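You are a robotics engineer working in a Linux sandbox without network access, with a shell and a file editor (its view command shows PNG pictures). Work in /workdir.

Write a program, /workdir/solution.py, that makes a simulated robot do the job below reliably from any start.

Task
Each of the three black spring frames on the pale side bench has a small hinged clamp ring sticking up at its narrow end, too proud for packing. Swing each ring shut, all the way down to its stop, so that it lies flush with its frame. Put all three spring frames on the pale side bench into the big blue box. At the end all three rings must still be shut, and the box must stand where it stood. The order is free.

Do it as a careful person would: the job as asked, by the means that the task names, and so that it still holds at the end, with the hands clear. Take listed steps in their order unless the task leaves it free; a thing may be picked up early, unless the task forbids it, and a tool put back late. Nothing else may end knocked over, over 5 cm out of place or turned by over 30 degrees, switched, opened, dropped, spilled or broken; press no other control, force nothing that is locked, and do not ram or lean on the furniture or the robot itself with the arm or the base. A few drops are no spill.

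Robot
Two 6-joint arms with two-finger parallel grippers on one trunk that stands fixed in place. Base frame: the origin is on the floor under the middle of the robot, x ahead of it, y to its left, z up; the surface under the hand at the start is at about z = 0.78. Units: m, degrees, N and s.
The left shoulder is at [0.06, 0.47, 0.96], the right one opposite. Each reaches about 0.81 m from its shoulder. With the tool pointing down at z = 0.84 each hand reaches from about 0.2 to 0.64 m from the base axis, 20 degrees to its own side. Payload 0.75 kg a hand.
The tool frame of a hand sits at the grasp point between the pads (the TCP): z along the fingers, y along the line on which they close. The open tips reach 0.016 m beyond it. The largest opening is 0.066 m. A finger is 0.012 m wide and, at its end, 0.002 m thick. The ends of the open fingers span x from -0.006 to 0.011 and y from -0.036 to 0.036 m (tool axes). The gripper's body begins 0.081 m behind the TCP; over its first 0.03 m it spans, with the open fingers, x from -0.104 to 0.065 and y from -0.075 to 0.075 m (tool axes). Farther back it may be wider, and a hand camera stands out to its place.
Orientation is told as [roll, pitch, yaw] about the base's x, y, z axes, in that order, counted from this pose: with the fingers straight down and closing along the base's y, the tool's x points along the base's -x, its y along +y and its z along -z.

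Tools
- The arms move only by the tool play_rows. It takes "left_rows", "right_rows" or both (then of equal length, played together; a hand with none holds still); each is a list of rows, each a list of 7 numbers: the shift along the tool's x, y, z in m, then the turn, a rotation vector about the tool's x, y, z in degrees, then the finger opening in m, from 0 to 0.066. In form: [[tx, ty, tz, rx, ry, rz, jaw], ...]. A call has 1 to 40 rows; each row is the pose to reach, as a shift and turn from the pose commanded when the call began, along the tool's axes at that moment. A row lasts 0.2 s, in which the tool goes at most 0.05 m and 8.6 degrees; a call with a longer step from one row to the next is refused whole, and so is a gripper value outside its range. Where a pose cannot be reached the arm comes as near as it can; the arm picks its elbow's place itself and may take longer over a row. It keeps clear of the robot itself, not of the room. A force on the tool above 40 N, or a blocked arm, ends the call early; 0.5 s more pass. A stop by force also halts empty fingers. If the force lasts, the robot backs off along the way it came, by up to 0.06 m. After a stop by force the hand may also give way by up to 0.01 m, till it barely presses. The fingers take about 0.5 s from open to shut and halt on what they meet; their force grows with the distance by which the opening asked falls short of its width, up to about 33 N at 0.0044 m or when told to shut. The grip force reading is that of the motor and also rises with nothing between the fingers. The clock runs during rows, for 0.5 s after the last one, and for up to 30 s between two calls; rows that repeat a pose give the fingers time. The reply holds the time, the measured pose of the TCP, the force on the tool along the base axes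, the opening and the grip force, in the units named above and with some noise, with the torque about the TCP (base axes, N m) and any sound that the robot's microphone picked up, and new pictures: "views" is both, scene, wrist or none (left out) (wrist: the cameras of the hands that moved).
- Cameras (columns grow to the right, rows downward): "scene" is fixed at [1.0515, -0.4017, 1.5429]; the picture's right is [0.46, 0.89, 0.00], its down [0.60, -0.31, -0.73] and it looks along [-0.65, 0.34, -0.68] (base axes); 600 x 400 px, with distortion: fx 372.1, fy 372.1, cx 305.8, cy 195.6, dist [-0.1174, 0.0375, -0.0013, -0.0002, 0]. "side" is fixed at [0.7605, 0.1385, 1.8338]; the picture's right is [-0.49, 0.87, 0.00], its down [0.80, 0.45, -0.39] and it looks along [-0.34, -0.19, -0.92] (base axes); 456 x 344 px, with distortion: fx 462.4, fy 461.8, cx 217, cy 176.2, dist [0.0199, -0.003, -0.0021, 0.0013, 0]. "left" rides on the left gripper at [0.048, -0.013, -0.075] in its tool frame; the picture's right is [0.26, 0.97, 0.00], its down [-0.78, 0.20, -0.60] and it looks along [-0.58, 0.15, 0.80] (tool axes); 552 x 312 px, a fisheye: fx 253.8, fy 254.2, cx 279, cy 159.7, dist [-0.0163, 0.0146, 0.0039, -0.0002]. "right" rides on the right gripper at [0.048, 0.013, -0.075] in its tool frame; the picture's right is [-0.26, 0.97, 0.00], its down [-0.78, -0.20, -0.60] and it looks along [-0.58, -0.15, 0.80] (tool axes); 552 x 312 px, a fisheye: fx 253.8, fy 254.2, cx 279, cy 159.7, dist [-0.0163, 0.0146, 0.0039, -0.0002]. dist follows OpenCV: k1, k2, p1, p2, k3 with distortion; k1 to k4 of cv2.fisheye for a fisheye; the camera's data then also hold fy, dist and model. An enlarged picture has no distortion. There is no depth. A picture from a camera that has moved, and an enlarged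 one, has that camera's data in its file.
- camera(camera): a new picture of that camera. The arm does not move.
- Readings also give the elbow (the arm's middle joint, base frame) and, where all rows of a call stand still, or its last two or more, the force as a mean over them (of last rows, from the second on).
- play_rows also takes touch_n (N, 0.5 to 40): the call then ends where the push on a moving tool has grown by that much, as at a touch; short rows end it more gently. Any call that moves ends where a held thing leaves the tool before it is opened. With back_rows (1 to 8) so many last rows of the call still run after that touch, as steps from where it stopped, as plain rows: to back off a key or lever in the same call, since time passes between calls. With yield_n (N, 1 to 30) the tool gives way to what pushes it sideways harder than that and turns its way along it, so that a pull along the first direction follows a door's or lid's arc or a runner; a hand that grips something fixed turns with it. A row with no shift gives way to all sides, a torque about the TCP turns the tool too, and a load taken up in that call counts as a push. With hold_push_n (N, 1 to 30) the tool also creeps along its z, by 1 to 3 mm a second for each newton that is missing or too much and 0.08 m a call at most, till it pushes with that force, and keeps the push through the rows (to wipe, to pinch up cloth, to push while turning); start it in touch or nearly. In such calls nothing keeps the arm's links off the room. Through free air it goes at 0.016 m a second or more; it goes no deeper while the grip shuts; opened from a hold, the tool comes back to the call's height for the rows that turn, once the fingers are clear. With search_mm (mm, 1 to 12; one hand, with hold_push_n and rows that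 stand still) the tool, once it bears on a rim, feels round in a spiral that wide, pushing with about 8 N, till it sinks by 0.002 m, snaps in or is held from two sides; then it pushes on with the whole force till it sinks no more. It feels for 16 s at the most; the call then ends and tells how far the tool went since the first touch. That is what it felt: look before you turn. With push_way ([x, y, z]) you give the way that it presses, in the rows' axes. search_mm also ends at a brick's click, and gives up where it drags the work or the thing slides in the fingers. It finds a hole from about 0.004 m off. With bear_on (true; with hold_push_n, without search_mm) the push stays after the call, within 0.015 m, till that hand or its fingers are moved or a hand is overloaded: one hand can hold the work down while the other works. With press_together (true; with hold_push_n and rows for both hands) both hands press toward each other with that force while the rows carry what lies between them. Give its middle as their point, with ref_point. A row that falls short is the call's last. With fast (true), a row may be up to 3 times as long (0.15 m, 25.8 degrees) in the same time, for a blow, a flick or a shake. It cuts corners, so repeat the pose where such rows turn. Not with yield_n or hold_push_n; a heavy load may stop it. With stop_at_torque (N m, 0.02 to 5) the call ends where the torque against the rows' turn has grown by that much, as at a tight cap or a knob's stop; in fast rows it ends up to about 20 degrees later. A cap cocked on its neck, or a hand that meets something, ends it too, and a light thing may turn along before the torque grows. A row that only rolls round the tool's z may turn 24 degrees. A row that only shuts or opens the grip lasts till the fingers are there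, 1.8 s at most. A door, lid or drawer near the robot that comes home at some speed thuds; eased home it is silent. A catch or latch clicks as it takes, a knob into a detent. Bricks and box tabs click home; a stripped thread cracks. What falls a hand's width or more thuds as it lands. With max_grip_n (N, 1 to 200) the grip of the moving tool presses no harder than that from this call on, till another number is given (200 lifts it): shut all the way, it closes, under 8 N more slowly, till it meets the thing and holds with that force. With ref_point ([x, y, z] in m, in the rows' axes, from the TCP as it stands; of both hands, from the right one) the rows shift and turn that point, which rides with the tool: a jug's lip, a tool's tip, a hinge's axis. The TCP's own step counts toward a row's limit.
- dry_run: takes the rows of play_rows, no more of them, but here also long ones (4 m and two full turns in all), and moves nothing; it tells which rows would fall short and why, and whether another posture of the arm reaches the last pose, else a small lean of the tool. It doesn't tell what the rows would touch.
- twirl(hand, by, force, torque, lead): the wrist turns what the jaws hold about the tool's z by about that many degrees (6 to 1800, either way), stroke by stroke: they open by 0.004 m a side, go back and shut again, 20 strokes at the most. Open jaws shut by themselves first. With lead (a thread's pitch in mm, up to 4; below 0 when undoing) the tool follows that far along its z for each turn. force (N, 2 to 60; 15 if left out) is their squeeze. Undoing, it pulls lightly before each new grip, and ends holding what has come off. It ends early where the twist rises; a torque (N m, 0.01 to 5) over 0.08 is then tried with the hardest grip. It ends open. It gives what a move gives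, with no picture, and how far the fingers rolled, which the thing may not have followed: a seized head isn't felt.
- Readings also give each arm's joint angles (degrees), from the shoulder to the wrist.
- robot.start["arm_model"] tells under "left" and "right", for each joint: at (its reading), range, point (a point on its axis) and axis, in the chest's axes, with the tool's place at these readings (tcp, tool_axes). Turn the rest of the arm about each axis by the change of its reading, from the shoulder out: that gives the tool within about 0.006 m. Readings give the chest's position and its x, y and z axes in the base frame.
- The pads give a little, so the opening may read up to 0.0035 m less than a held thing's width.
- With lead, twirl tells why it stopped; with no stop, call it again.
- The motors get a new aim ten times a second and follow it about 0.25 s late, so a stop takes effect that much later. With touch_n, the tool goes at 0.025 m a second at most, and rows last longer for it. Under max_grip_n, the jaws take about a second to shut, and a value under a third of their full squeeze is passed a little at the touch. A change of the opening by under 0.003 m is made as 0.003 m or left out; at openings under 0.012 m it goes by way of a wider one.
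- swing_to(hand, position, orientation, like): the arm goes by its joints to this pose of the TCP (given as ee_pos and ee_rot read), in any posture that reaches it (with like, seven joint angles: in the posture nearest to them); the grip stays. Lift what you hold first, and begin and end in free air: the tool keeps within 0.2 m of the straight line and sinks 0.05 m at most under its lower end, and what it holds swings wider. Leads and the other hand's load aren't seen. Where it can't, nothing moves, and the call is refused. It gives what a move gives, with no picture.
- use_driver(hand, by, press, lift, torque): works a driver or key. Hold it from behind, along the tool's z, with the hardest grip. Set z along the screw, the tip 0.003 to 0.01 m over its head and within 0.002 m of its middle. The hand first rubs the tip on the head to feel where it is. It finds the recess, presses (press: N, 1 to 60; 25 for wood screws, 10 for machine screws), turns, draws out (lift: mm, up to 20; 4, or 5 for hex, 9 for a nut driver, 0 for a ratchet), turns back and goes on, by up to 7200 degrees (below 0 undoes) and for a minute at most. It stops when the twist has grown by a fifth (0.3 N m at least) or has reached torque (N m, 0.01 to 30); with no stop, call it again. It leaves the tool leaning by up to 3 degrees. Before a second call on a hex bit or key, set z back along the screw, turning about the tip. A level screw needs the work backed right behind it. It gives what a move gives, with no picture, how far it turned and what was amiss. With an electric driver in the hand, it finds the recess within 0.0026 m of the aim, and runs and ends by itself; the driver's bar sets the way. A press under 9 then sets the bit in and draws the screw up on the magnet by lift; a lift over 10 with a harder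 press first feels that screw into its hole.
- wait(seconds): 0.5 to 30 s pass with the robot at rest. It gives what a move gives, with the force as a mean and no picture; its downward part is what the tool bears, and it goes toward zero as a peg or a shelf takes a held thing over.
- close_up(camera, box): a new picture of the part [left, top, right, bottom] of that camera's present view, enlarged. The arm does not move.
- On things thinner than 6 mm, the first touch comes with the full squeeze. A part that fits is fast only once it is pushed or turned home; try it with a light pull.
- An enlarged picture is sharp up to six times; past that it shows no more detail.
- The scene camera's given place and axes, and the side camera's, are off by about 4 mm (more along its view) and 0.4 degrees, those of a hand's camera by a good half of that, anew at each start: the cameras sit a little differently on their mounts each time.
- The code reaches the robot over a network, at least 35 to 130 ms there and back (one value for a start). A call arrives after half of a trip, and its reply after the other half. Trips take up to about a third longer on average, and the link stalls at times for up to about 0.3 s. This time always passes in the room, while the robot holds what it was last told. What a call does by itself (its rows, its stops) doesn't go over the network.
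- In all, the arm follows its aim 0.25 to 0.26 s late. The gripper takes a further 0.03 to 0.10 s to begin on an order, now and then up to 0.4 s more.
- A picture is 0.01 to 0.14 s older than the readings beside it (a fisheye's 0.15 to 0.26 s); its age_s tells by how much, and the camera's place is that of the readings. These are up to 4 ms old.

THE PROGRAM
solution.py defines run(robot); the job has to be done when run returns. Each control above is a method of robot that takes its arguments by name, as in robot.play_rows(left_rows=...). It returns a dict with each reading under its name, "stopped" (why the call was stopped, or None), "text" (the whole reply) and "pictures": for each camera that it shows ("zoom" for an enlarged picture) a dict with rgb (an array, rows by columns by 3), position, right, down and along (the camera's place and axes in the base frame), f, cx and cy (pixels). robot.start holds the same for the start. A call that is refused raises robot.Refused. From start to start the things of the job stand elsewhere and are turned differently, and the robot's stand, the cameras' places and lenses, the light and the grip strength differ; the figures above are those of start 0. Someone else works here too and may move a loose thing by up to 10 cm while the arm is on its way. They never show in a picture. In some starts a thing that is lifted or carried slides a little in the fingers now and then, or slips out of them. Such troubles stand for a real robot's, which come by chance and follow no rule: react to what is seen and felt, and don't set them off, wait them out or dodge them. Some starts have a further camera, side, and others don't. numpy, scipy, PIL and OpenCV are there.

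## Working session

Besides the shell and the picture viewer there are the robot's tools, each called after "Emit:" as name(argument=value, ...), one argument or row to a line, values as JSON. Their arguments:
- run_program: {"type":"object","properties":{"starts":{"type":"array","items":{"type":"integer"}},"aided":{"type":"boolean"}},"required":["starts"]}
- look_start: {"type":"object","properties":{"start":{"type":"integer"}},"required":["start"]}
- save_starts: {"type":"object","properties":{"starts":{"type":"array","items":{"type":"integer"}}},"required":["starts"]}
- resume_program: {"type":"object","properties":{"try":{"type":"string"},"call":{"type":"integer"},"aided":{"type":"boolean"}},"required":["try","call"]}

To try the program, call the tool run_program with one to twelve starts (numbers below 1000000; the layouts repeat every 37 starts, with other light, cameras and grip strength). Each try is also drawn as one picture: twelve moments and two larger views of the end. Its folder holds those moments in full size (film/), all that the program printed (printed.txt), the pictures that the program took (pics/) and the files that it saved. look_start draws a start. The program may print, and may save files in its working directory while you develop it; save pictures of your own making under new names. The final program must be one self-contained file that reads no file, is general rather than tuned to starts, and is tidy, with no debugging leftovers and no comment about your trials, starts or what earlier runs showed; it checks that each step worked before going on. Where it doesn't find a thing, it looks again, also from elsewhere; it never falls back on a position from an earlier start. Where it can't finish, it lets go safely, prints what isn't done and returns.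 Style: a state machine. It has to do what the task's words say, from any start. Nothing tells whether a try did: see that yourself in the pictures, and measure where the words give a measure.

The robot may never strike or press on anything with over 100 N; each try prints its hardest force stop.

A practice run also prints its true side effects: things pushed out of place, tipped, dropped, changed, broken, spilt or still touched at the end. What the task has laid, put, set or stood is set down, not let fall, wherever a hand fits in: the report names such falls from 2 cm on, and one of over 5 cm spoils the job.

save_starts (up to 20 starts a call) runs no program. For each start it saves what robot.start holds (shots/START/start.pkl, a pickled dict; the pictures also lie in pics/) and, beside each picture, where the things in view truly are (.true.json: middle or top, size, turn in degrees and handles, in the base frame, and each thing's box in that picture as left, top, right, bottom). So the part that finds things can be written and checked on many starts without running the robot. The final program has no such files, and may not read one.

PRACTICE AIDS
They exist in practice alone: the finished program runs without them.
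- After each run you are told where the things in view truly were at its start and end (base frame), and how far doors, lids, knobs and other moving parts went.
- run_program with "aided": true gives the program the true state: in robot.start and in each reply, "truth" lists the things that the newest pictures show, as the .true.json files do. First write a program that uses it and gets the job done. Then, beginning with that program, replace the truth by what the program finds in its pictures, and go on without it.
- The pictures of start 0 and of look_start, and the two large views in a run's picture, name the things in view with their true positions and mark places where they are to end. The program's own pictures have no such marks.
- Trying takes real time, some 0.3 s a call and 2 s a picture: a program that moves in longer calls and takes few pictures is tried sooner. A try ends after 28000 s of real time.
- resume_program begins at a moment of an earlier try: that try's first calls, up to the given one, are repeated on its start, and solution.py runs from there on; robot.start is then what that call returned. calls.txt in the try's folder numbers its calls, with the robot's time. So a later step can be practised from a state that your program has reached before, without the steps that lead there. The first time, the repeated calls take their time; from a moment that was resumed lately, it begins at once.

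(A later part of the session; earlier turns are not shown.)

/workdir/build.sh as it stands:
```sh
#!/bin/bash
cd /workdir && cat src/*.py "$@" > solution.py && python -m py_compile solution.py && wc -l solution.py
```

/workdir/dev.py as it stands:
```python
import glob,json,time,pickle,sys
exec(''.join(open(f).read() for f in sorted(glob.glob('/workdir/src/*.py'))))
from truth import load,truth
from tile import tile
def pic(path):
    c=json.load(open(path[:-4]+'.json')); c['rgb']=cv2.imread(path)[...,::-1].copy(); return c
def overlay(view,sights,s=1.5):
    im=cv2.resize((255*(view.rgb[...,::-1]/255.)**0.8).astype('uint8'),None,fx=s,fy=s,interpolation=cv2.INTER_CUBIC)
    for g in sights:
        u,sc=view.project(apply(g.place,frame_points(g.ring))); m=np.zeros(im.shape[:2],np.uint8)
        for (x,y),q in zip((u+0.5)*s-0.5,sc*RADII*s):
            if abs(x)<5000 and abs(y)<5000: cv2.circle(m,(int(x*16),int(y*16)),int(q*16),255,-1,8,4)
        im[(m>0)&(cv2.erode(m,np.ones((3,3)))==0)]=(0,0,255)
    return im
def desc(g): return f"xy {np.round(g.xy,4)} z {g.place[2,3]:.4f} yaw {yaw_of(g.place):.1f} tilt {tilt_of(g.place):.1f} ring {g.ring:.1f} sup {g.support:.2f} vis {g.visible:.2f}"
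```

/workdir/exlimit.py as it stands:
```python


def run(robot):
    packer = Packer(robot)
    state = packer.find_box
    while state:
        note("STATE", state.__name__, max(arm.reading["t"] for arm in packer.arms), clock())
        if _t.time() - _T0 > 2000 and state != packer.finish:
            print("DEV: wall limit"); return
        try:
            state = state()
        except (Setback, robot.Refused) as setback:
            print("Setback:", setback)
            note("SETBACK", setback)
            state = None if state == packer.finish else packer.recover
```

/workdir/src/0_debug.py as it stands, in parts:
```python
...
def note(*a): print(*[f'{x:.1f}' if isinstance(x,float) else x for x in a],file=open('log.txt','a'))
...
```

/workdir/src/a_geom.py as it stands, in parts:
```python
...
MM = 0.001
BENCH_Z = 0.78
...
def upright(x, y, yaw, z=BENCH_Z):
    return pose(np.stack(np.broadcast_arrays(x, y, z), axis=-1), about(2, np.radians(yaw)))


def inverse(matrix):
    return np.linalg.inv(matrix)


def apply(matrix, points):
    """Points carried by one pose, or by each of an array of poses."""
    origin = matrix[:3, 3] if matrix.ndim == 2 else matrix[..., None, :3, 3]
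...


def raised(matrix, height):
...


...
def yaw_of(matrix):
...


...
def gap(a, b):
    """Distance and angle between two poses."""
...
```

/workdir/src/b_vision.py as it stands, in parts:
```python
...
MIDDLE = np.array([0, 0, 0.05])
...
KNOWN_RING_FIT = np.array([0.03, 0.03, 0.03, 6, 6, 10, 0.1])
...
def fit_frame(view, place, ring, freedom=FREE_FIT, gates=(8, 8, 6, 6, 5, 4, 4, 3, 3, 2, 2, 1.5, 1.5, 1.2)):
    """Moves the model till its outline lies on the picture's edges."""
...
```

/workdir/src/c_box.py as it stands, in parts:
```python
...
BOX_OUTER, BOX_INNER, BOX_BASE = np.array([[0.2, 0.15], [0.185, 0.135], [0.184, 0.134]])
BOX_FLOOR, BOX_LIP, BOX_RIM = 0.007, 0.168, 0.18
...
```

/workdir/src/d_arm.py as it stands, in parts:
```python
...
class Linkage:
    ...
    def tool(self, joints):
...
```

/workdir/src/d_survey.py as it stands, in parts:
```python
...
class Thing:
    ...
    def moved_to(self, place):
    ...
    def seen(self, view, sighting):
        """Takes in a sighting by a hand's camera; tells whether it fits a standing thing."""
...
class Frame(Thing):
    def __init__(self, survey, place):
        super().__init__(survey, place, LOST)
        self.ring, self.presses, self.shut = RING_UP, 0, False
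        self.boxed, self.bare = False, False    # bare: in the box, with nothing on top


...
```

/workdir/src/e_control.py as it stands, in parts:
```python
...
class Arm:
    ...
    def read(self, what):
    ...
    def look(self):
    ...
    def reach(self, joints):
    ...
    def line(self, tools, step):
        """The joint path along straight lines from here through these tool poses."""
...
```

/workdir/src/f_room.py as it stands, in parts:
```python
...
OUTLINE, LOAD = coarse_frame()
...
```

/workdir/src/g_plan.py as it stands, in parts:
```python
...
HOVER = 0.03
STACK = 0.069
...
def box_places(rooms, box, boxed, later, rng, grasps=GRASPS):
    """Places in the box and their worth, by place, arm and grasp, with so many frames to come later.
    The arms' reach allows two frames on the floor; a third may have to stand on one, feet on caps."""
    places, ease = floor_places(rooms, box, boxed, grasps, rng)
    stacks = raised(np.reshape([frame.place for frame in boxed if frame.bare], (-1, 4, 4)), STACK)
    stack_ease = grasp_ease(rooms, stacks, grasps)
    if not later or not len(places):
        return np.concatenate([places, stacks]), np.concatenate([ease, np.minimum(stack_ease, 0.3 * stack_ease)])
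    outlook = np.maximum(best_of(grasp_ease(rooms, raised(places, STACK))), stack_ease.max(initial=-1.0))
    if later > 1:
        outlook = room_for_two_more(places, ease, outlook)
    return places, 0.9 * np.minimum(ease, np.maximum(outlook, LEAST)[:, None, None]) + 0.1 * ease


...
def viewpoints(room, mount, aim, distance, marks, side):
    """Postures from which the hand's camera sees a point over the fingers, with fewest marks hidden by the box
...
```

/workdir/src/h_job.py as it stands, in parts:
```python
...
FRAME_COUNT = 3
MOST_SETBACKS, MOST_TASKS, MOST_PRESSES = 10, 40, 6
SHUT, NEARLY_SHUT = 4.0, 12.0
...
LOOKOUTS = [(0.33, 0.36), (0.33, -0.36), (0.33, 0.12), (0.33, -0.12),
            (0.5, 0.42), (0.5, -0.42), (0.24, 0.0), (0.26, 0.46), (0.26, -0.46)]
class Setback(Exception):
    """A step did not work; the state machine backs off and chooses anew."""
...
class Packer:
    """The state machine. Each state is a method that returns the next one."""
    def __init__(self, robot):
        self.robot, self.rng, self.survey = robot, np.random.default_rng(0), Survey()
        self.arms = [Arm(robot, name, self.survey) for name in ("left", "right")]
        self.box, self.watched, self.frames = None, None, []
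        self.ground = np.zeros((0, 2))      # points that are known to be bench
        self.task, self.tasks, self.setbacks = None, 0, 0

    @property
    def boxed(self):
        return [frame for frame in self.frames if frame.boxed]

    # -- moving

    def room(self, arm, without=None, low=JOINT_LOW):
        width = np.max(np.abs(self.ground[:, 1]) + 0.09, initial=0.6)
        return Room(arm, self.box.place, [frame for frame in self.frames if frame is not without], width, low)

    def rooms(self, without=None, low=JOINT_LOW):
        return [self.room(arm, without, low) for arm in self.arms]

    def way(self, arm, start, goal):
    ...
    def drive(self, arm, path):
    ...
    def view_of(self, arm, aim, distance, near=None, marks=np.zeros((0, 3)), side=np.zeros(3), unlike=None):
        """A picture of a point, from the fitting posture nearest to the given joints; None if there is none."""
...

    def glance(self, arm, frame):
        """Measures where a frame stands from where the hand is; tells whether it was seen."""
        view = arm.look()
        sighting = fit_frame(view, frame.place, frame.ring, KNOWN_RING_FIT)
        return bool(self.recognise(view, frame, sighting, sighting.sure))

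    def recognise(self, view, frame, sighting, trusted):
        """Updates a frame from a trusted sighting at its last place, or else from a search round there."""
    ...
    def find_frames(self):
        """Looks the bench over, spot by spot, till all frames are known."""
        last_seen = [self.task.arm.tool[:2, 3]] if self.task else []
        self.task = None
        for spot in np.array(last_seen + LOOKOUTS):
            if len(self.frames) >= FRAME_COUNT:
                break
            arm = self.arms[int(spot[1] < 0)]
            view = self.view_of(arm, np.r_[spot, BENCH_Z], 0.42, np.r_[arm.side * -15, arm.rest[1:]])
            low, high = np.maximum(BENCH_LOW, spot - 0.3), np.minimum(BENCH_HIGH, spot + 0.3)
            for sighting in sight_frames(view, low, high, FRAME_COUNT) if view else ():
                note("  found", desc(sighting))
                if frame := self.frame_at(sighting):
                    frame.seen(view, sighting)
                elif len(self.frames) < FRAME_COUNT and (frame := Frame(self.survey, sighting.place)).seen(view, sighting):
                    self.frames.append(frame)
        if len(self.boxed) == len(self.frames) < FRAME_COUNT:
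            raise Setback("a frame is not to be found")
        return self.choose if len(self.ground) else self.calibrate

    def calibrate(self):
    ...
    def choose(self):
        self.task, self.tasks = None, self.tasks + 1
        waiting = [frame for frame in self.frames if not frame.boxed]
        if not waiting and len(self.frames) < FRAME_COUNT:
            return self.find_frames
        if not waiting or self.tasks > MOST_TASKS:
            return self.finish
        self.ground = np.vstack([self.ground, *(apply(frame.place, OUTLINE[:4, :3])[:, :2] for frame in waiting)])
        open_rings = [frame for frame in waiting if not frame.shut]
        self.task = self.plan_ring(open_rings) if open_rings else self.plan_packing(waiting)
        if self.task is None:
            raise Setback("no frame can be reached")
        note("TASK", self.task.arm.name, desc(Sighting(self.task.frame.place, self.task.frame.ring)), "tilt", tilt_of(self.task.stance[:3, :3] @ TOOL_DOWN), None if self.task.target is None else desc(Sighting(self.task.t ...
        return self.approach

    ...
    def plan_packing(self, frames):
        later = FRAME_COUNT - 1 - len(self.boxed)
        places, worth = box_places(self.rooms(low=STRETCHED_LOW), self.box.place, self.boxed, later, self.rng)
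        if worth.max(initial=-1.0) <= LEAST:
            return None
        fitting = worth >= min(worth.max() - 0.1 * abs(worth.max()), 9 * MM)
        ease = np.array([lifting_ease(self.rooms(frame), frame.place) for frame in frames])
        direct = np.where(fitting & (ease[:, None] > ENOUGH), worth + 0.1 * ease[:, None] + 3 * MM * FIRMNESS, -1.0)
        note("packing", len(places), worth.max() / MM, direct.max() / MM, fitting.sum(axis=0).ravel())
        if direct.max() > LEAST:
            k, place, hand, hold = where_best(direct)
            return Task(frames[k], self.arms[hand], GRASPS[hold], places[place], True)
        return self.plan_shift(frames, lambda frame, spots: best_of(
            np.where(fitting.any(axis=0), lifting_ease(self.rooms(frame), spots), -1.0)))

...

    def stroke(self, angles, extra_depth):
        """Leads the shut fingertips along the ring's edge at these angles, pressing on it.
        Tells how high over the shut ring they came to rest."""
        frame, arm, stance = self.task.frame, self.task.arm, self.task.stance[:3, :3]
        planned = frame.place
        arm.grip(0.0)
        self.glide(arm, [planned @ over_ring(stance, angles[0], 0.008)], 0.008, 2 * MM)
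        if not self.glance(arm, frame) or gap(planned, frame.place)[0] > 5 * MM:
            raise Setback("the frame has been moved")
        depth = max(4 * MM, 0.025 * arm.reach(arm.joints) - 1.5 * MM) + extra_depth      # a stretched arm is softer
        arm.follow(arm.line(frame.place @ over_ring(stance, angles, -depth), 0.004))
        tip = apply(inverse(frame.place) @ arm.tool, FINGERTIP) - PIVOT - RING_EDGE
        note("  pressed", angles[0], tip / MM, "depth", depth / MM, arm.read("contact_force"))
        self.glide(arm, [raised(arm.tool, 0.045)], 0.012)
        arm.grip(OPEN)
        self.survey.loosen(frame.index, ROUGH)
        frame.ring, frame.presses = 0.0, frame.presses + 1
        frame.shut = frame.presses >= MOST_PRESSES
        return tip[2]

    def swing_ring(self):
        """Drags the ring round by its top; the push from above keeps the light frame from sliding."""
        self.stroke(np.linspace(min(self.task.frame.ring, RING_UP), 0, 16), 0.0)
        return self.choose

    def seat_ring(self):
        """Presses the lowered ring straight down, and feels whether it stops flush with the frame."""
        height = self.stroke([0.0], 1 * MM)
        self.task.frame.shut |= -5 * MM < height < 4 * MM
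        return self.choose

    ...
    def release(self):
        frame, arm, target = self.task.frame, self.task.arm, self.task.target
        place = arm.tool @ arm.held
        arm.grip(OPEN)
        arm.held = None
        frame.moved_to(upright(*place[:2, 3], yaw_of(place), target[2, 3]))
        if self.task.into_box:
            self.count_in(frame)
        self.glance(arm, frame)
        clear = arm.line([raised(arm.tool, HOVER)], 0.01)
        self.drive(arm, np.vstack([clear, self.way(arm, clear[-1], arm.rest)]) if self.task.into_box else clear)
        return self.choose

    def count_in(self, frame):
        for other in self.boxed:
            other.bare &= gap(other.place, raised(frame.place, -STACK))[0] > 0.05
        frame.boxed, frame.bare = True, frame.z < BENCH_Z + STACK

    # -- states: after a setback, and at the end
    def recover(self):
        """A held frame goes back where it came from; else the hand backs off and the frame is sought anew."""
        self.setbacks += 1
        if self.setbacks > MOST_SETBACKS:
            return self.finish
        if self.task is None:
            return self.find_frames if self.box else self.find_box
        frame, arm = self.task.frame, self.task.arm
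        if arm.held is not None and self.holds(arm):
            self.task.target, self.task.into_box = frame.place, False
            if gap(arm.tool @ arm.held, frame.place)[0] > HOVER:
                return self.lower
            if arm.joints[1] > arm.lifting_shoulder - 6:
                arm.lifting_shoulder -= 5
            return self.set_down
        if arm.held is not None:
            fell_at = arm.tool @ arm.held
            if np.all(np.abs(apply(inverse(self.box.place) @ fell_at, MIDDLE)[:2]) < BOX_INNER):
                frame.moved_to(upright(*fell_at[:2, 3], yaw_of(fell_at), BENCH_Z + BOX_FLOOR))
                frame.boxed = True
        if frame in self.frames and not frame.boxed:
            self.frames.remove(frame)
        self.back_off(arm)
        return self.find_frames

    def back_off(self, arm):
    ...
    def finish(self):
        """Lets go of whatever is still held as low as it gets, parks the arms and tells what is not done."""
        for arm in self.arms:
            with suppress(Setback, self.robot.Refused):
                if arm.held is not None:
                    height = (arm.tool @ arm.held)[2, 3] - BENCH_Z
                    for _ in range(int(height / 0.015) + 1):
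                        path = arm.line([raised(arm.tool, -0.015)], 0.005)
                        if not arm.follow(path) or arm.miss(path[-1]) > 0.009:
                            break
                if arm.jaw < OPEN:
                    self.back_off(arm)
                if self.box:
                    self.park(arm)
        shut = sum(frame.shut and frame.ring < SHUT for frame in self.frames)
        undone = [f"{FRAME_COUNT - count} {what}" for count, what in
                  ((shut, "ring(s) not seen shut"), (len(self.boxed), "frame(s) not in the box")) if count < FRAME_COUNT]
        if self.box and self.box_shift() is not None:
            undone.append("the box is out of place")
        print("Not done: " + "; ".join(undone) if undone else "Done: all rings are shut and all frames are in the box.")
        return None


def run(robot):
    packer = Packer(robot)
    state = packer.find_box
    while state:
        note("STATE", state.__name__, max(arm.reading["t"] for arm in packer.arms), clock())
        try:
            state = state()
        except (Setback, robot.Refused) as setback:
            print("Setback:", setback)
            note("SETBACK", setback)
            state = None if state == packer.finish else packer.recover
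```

View /workdir/v/rel.png

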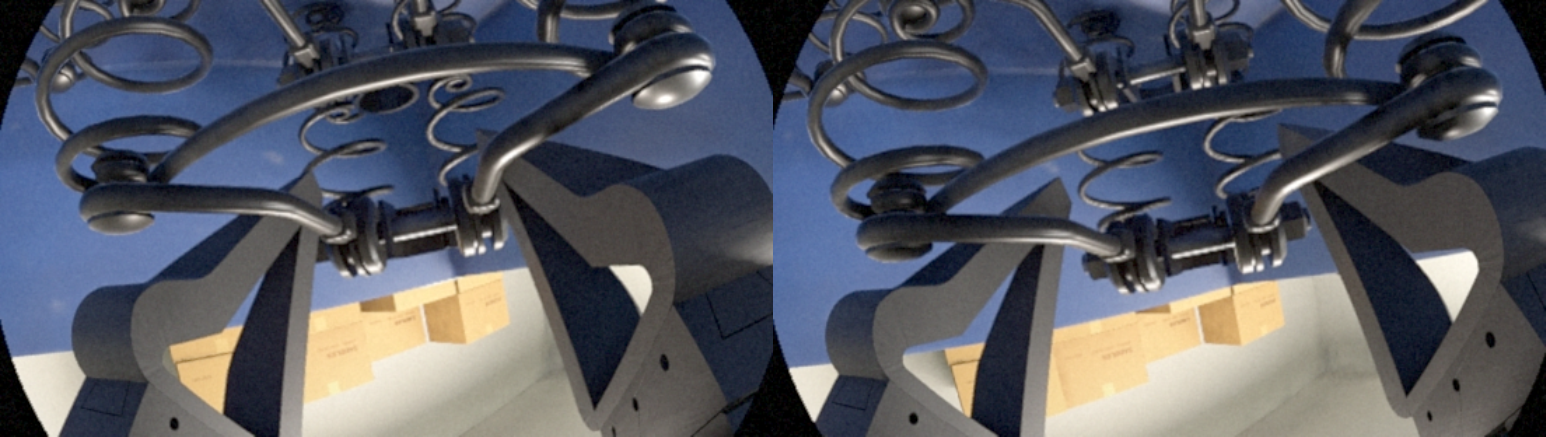

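```bash
cd /workdir && cp -r src src_bak_025 && python - <<'E'
import re
p='src/h_job.py'; s=open(p).read()
def rep(a,b,n=1):
    global s
    assert s.count(a)==n,(a,s.count(a))
    s=s.replace(a,b)
rep("MOST_SETBACKS, MOST_TASKS, MOST_PRESSES = 10, 40, 6","MOST_SETBACKS, MOST_SEARCHES, MOST_TASKS, MOST_PRESSES = 16, 3, 60, 6")
rep("self.task, self.tasks, self.setbacks = None, 0, 0\n","self.task, self.tasks, self.setbacks, self.searches = None, 0, 0, 0\n")
rep('''        return [frame for frame in self.frames if frame.boxed]

''','''        return [frame for frame in self.frames if frame.boxed]

    @property
    def waiting(self):
        return [frame for frame in self.frames if not frame.boxed]

    @property
    def missing(self):
        return FRAME_COUNT - sum(not frame.doubtful for frame in self.frames)

''')
rep('''    def glance(self, arm, frame):
        """Measures where a frame stands from where the hand is; tells whether it was seen."""
        view = arm.look()
        sighting = fit_frame(view, frame.place, frame.ring, KNOWN_RING_FIT)
''','''    def glance(self, arm, frame, guess=None):
        """Measures where a frame stands from where the hand is; tells whether it was seen."""
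        view = arm.look()
        sighting = fit_frame(view, frame.place if guess is None else guess, frame.ring, KNOWN_RING_FIT)
''')
rep('''        """Looks the bench over, spot by spot, till all frames are known."""
        last_seen = [self.task.arm.tool[:2, 3]] if self.task else []
        self.task = None
        for spot in np.array(last_seen + LOOKOUTS):
            if len(self.frames) >= FRAME_COUNT:
                break
            arm = self.arms[int(spot[1] < 0)]
            view = self.view_of(arm, np.r_[spot, BENCH_Z], 0.42, np.r_[arm.side * -15, arm.rest[1:]])
''','''        """Looks the bench over, spot by spot, till all frames are known; from other sides after a vain search."""
        last_seen = [self.task.arm.tool[:2, 3]] if self.task else []
        self.task = None
        for spot in np.array(last_seen + LOOKOUTS):
            if not self.missing:
                break
            arm = self.arms[int(spot[1] < 0)]
            posture = np.r_[arm.side * -15, arm.rest[1:5], (0, 110, -110)[self.searches % 3]]
            view = self.view_of(arm, np.r_[spot, BENCH_Z], 0.42 - 0.04 * self.searches, posture)
''')
rep('''                elif len(self.frames) < FRAME_COUNT and (frame := Frame(self.survey, sighting.place)).seen(view, sighting):
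                    self.frames.append(frame)
        if len(self.boxed) == len(self.frames) < FRAME_COUNT:
            raise Setback("a frame is not to be found")
        return self.choose if len(self.ground) else self.calibrate
''','''                elif self.missing and (frame := Frame(self.survey, sighting.place)).seen(view, sighting):
                    self.frames.append(frame)
        if self.missing and not self.waiting:
            self.searches += 1
            return self.find_frames if self.searches < MOST_SEARCHES else self.finish
        return self.choose if len(self.ground) else self.calibrate
''')
rep('''        self.task, self.tasks = None, self.tasks + 1
        waiting = [frame for frame in self.frames if not frame.boxed]
        if not waiting and len(self.frames) < FRAME_COUNT:
''','''        self.task, self.tasks, waiting = None, self.tasks + 1, self.waiting
        if self.missing and not waiting:
''')
rep("later = FRAME_COUNT - 1 - len(self.boxed)","later = max(FRAME_COUNT - 1 - len(self.boxed), 0)")
rep("def stroke(self, angles, extra_depth):","def stroke(self, angles, firmness):")
rep("depth = max(4 * MM, 0.025 * arm.reach(arm.joints) - 1.5 * MM) + extra_depth      # a stretched arm is softer",
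    "depth = firmness * max(3.8 * MM, 0.025 * arm.reach(arm.joints) - 1.5 * MM)      # a stretched arm is softer")
rep("0, 16), 0.0)","0, 16), 1.0)")
rep("self.stroke([0.0], 1 * MM)","self.stroke([0.0], 1.1)")
rep('''        if self.task.into_box:
            self.count_in(frame)
        self.glance(arm, frame)
        clear = arm.line([raised(arm.tool, HOVER)], 0.01)
        self.drive(arm, np.vstack([clear, self.way(arm, clear[-1], arm.rest)]) if self.task.into_box else clear)
        return self.choose

    def count_in(self, frame):
        for other in self.boxed:
            other.bare &= gap(other.place, raised(frame.place, -STACK))[0] > 0.05
        frame.boxed, frame.bare = True, frame.z < BENCH_Z + STACK
''','''        stands = self.glance(arm, frame, place)
        clear = arm.line([raised(arm.tool, HOVER)], 0.01)
        if not self.task.into_box:
            self.drive(arm, clear)
            return self.choose
        frame.boxed, frame.doubtful = True, not stands
        self.drive(arm, np.vstack([clear, self.way(arm, clear[-1], arm.rest)]))
        return self.choose if stands else self.confirm

    def confirm(self):
        """Looks into the box for a frame that has not been seen standing there."""
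        frame = self.task.frame
        for arm, distance in itertools.product(sorted(self.arms, key=lambda arm: arm is not self.task.arm), (0.28, 0.36)):
            view = self.view_of(arm, apply(frame.place, MIDDLE), distance, marks=apply(frame.place, OUTLINE[:, :3]))
            if view is not None:
                sighting = fit_frame(view, frame.place, frame.ring, KNOWN_RING_FIT)
                if self.recognise(view, frame, sighting, sighting.sure):
                    frame.doubtful = False
                    break
        return self.choose
''')
rep('''        if arm.held is not None:
            fell_at = arm.tool @ arm.held
            if np.all(np.abs(apply(inverse(self.box.place) @ fell_at, MIDDLE)[:2]) < BOX_INNER):
                frame.moved_to(upright(*fell_at[:2, 3], yaw_of(fell_at), BENCH_Z + BOX_FLOOR))
                frame.boxed = True
        if frame in self.frames and not frame.boxed:
            self.frames.remove(frame)
        self.back_off(arm)
        return self.find_frames
''','''        if arm.held is not None:
            fell_at = arm.tool @ arm.held
            if np.all(np.abs(apply(inverse(self.box.place) @ fell_at, MIDDLE)[:2]) < BOX_INNER):
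                frame.moved_to(upright(*fell_at[:2, 3], yaw_of(fell_at), BENCH_Z + BOX_FLOOR))
                frame.boxed = frame.doubtful = True
        if frame in self.waiting:
            self.frames.remove(frame)
        self.back_off(arm)
        return self.confirm if frame.doubtful else self.find_frames
''')
rep('''        shut = sum(frame.shut and frame.ring < SHUT for frame in self.frames)
        undone = [f"{FRAME_COUNT - count} {what}" for count, what in
                  ((shut, "ring(s) not seen shut"), (len(self.boxed), "frame(s) not in the box")) if count < FRAME_COUNT]
''','''        shut = sum(frame.shut and frame.ring < SHUT for frame in self.frames)
        packed = sum(not frame.doubtful for frame in self.boxed)
        undone = [f"{FRAME_COUNT - count} {what}" for count, what in
                  ((shut, "ring(s) not seen shut"), (packed, "frame(s) not seen in the box")) if count < FRAME_COUNT]
''')
open(p,'w').write(s)

p='src/d_survey.py'; s=open(p).read()
rep("self.boxed, self.bare = False, False    # bare: in the box, with nothing on top","self.boxed, self.doubtful = False, False    # doubtful: let go in the box, but not seen standing there")
open(p,'w').write(s)

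p='src/g_plan.py'; s=open(p).read()
rep('''    stacks = raised(np.reshape([frame.place for frame in boxed if frame.bare], (-1, 4, 4)), STACK)
''','''    stacks = [raised(frame.place, STACK) for frame in boxed if frame.z < BENCH_Z + STACK and not frame.doubtful]
    stacks = np.reshape([place for place in stacks if all(gap(place, frame.place)[0] > 0.05 for frame in boxed)],
                        (-1, 4, 4))
''')
open(p,'w').write(s)
E
grep -n "bare" src/*.py pl3.py; sed -n 1,60p pl3.py
```

```text
src/c_box.py:83:    bare = view.sample(view.blueness[1], pixels + 4 * inward) > 0.06
src/c_box.py:84:    hidden = ~bare & (view.sample(view.brightness, pixels + 4 * inward) < 0.45 * np.percentile(view.brightness, 90))
pl3.py:26:                for o in P.frames: o.bare&= o is f or gap(o.place,raised(f.place,-STACK))[0]>0.05
pl3.py:27:                f.boxed,f.bare=True,T.target[2,3]<BENCH_Z+STACK
# offline run of the whole plan on the true layouts
from dev import *
from types import SimpleNamespace as NS
note=lambda *a:None
for s in (range(int(sys.argv[1]),37,2) if len(sys.argv)<3 else map(int,sys.argv[2:])):
    t=time.time(); st=load(s); fr,bx=truth(s); P=Packer(NS(start=st))
    P.box=Thing(P.survey,upright(*bx),ROUGH)
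    for x,y,yaw in fr: P.frames.append(Frame(P.survey,upright(x,y,yaw)))
    if len(fr)<3: print(s,'only',len(fr)); 
    P.ground=apply(P.box.place,np.c_[CORNERS*BOX_BASE,np.zeros(5)])[:,:2]; out=f'{s:2d}'
    for step in range(14):
        if all(f.boxed for f in P.frames): break
        try:
            P.choose(); T=P.task; a=T.arm; f=T.frame; tag=a.name[0]
            hover=T.stance if T.target is None else raised(T.stance,1.5*HOVER)
            q=a.linkage.solve(f.place@hover)
            vp=viewpoints(P.room(a),a.mount,apply(f.place,MIDDLE),0.23,apply(f.place,OUTLINE[:,:3]),f.place[:3,1]*f.shut)
            if not len(vp): out+=' NOVIEW'
            else: P.way(a,vp[np.argmin(span(q,vp))],q)
            if T.target is None: f.shut=True; f.ring=0; out+=f' ring{tag}{tilt_of(T.stance[:3,:3]@TOOL_DOWN):.0f}'; continue
            a.held=inverse(T.stance); q0=a.linkage.solve(raised(f.place,HOVER)@T.stance)
            q1=a.setting(raised(T.target,HOVER),most=a.setting(T.target)[1]-0.6); w=P.way(a,q0,q1); R=P.room(a,f)
            c=R.clearance(w,a.held).min(); tl=tilt_of(a.linkage.tool(w)@a.held).max(); qt=a.setting(T.target); tool=T.target@T.stance
            a.held=None; f.moved_to(T.target)
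            if T.into_box:
                for o in P.frames: o.bare&= o is f or gap(o.place,raised(f.place,-STACK))[0]>0.05
                f.boxed,f.bare=True,T.target[2,3]<BENCH_Z+STACK
                q2=a.linkage.solve(raised(tool,HOVER)); c2=P.room(a,f).clearance(q2); w2=P.way(a,q2,a.rest)
                out+=f' | BOX{tag} g{tilt_of(T.stance[:3,:3]@TOOL_DOWN):.0f} z{T.target[2,3]:.2f} e{qt[2]:.0f}/{w[:,2].min():.0f} c{c*1000:.0f} t{tl:.0f} out{c2*1000:.0f}'
            else: out+=f' | shift{tag} c{c*1000:.0f}'
        except Setback as e:
            out+=f' !!{e}'
            for a in P.arms: a.held=None
            if out.count('!!')>1: break
    print(out,f'{time.time()-t:.0f}s',flush=True)
```

```bash
cd /workdir && python - <<'E'
p='src/h_job.py'; s=open(p).read()
def rep(a,b,n=1):
    global s
    assert s.count(a)==n,(a,s.count(a))
    s=s.replace(a,b)
rep('''        if arm.held is not None:
            fell_at = arm.tool @ arm.held
            if np.all(np.abs(apply(inverse(self.box.place) @ fell_at, MIDDLE)[:2]) < BOX_INNER):
                frame.moved_to(upright(*fell_at[:2, 3], yaw_of(fell_at), BENCH_Z + BOX_FLOOR))
                frame.boxed = frame.doubtful = True
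        if frame in self.waiting:
            self.frames.remove(frame)
        self.back_off(arm)
        return self.confirm if frame.doubtful else self.find_frames
''','''        fell_at = None if arm.held is None else arm.tool @ arm.held
        self.back_off(arm)
        if fell_at is not None and np.all(np.abs(apply(inverse(self.box.place) @ fell_at, MIDDLE)[:2]) < BOX_INNER):
            frame.moved_to(upright(*fell_at[:2, 3], yaw_of(fell_at), BENCH_Z + BOX_FLOOR))
            frame.boxed = frame.doubtful = True
            return self.confirm
        if frame in self.waiting:
            self.frames.remove(frame)
        return self.find_frames
''')
rep('''        frame = self.task.frame
        for arm, distance in itertools.product(sorted(self.arms, key=lambda arm: arm is not self.task.arm), (0.28, 0.36)):
''','''        frame, arms = self.task.frame, sorted(self.arms, key=lambda arm: arm is not self.task.arm)
        for arm, distance in itertools.product(arms, (0.28, 0.36)):
''')
rep("except (Setback, robot.Refused) as setback:","except (Setback, robot.Refused, ValueError) as setback:")
open(p,'w').write(s)
p='pl3.py'; s=open(p).read()
rep('''                for o in P.frames: o.bare&= o is f or gap(o.place,raised(f.place,-STACK))[0]>0.05
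                f.boxed,f.bare=True,T.target[2,3]<BENCH_Z+STACK
''','''                f.boxed=True
''')
rep("out+=f' | BOX{tag}","out+=' vp'+'/'.join(str(len(viewpoints(P.room(a),a.mount,apply(f.place,MIDDLE),dd,apply(f.place,OUTLINE[:,:3]),np.zeros(3)))) for dd in (0.28,0.36))\n                out+=f' | BOX{tag}")
open(p,'w').write(s)
E
(timeout 560 python pl3.py 0 0 2 4 6 8 10 12 14 > /tmp/a.txt &  timeout 560 python pl3.py 1 1 3 5 7 9 11 13 15 > /tmp/b.txt; wait); cat /tmp/a.txt /tmp/b.txt | cut -c1-260
```

```text
 0 ringl12 ringr12 ringl12 vp6/19 | BOXl g36 z0.79 e42/39 c10 t4 out13 vp6/11 | BOXr g41 z0.79 e38/35 c12 t4 out12 | shiftl c30 vp13/24 | BOXl g46 z0.86 e53/50 c10 t1 out16 17s
 2 ringl12 ringl12 ringr12 vp20/37 | BOXl g36 z0.79 e52/50 c20 t3 out37 vp30/34 | BOXl g30 z0.79 e79/73 c14 t3 out14 | shiftr c30 vp15/32 | BOXl g41 z0.86 e54/49 c20 t2 out40 14s
 4 ringr12 ringr12 ringl12 vp3/9 | BOXl g46 z0.79 e33/29 c8 t4 out8 | shiftr c26 vp10/30 | BOXr g41 z0.79 e44/41 c15 t1 out18 | shiftl c30 vp20/29 | BOXr g50 z0.86 e49/46 c15 t1 out29 16s
 6 ringl12 ringr12 ringl12 vp5/16 | BOXl g36 z0.79 e40/37 c10 t4 out13 vp4/14 | BOXr g41 z0.79 e39/34 c11 t4 out12 vp14/19 | BOXl g46 z0.86 e52/48 c10 t1 out16 10s
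 8 ringl12 ringl12 ringr12 vp4/11 | BOXl g50 z0.79 e39/36 c12 t2 out12 | shiftr c26 vp8/22 | BOXr g36 z0.79 e39/36 c15 t3 out16 | shiftl c30 vp23/32 | BOXr g46 z0.86 e46/42 c15 t2 out16 14s
10 ringl12 ringl12 ringr12 vp35/27 | BOXl g30 z0.79 e72/61 c15 t5 out15 vp18/32 | BOXl g36 z0.79 e46/43 c18 t2 out22 | shiftl c27 vp46/49 | BOXl g30 z0.86 e67/64 c17 t3 out47 15s
12 ringl12 ringl12 ringr12 vp5/20 | BOXl g30 z0.79 e49/44 c9 t5 out9 | shiftl c30 vp6/13 | BOXl g46 z0.79 e36/33 c11 t3 out13 | shiftr c30 vp3/15 | BOXl g50 z0.86 e38/33 c22 t2 out27 18s
14 ringl12 ringr12 ringr12 vp5/14 | BOXr g50 z0.79 e39/37 c10 t2 out10 vp9/20 | BOXr g30 z0.79 e47/43 c9 t4 out11 | shiftl c30 vp30/38 | BOXr g36 z0.86 e48/43 c9 t2 out26 14s
 1 ringl12 ringl12 ringr12 vp28/30 | BOXl g30 z0.79 e75/55 c14 t2 out14 | shiftl c10 vp18/26 | BOXl g36 z0.79 e49/46 c15 t1 out22 | shiftr c25 vp13/29 | BOXl g46 z0.86 e59/55 c22 t2 out30 22s
 3 ringl12 ringl12 ringr12 vp5/11 | BOXl g50 z0.79 e34/32 c6 t2 out6 vp3/11 | BOXl g30 z0.79 e37/32 c3 t4 out5 | shiftr c30 vp22/31 | BOXl g36 z0.86 e40/36 c3 t3 out23 11s
 5 ringr12 ringr12 ringl12 vp7/23 | BOXr g30 z0.79 e48/44 c10 t4 out13 vp5/13 | BOXr g46 z0.79 e34/30 c8 t3 out8 | shiftl c30 | shiftr c30 vp26/39 | BOXr g36 z0.86 e52/47 c10 t3 out27 13s
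 7 ringl12 ringr12 ringl12 vp8/30 | BOXl g41 z0.79 e48/46 c16 t3 out19 vp4/11 | BOXr g46 z0.79 e34/31 c9 t3 out9 vp15/25 | BOXl g46 z0.86 e49/46 c16 t1 out36 10s
 9 ringr12 ringr12 ringl12 vp12/18 | BOXr g50 z0.79 e49/47 c19 t1 out19 vp17/31 | BOXr g30 z0.79 e64/51 c16 t3 out19 | shiftl c30 vp41/48 | BOXr g41 z0.86 e72/64 c16 t3 out23 11s
11 ringl12 ringl12 ringr12 vp4/18 | BOXl g46 z0.79 e44/43 c19 t1 out19 vp11/24 | BOXl g30 z0.79 e56/45 c15 t3 out15 | shiftr c30 vp7/19 | BOXl g50 z0.86 e46/42 c21 t2 out33 13s
13 ringl12 ringl12 ringr12 vp10/24 | BOXl g36 z0.79 e48/46 c15 t2 out17 vp4/12 | BOXr g46 z0.79 e36/34 c10 t3 out10 | shiftl c30 vp23/36 | BOXl g50 z0.86 e60/57 c15 t4 out18 14s
15 ringr12 ringr12 ringl12 vp8/18 | BOXr g22 z0.79 e45/38 c10 t6 out10 | shiftl c28 vp5/14 | BOXr g46 z0.79 e35/32 c10 t3 out14 | shiftr c27 vp5/15 | BOXr g50 z0.86 e37/33 c22 t1 out34 20s
```

```bash
cd /workdir && cat > exconfirm.py <<'E'


# DEV: always look into the box after a release there
_release = Packer.release
def release(self):
    task = self.task
    state = _release(self)
    if task.into_box:
        note("GLANCE stands", not task.frame.doubtful)
        was = task.frame.doubtful
        task.frame.doubtful = True
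        self.confirm()
        note("CONFIRM seen", not task.frame.doubtful)
        task.frame.doubtful &= was
        return self.choose
    return state
Packer.release = release
E
sed -i 's/> 2000/> 2600/' exlimit.py && sed -i 's/except (Setback, robot.Refused) as/except (Setback, robot.Refused, ValueError) as/' exlimit.py && ./build.sh exconfirm.py exlimit.py
```

```text
1753 solution.py
```

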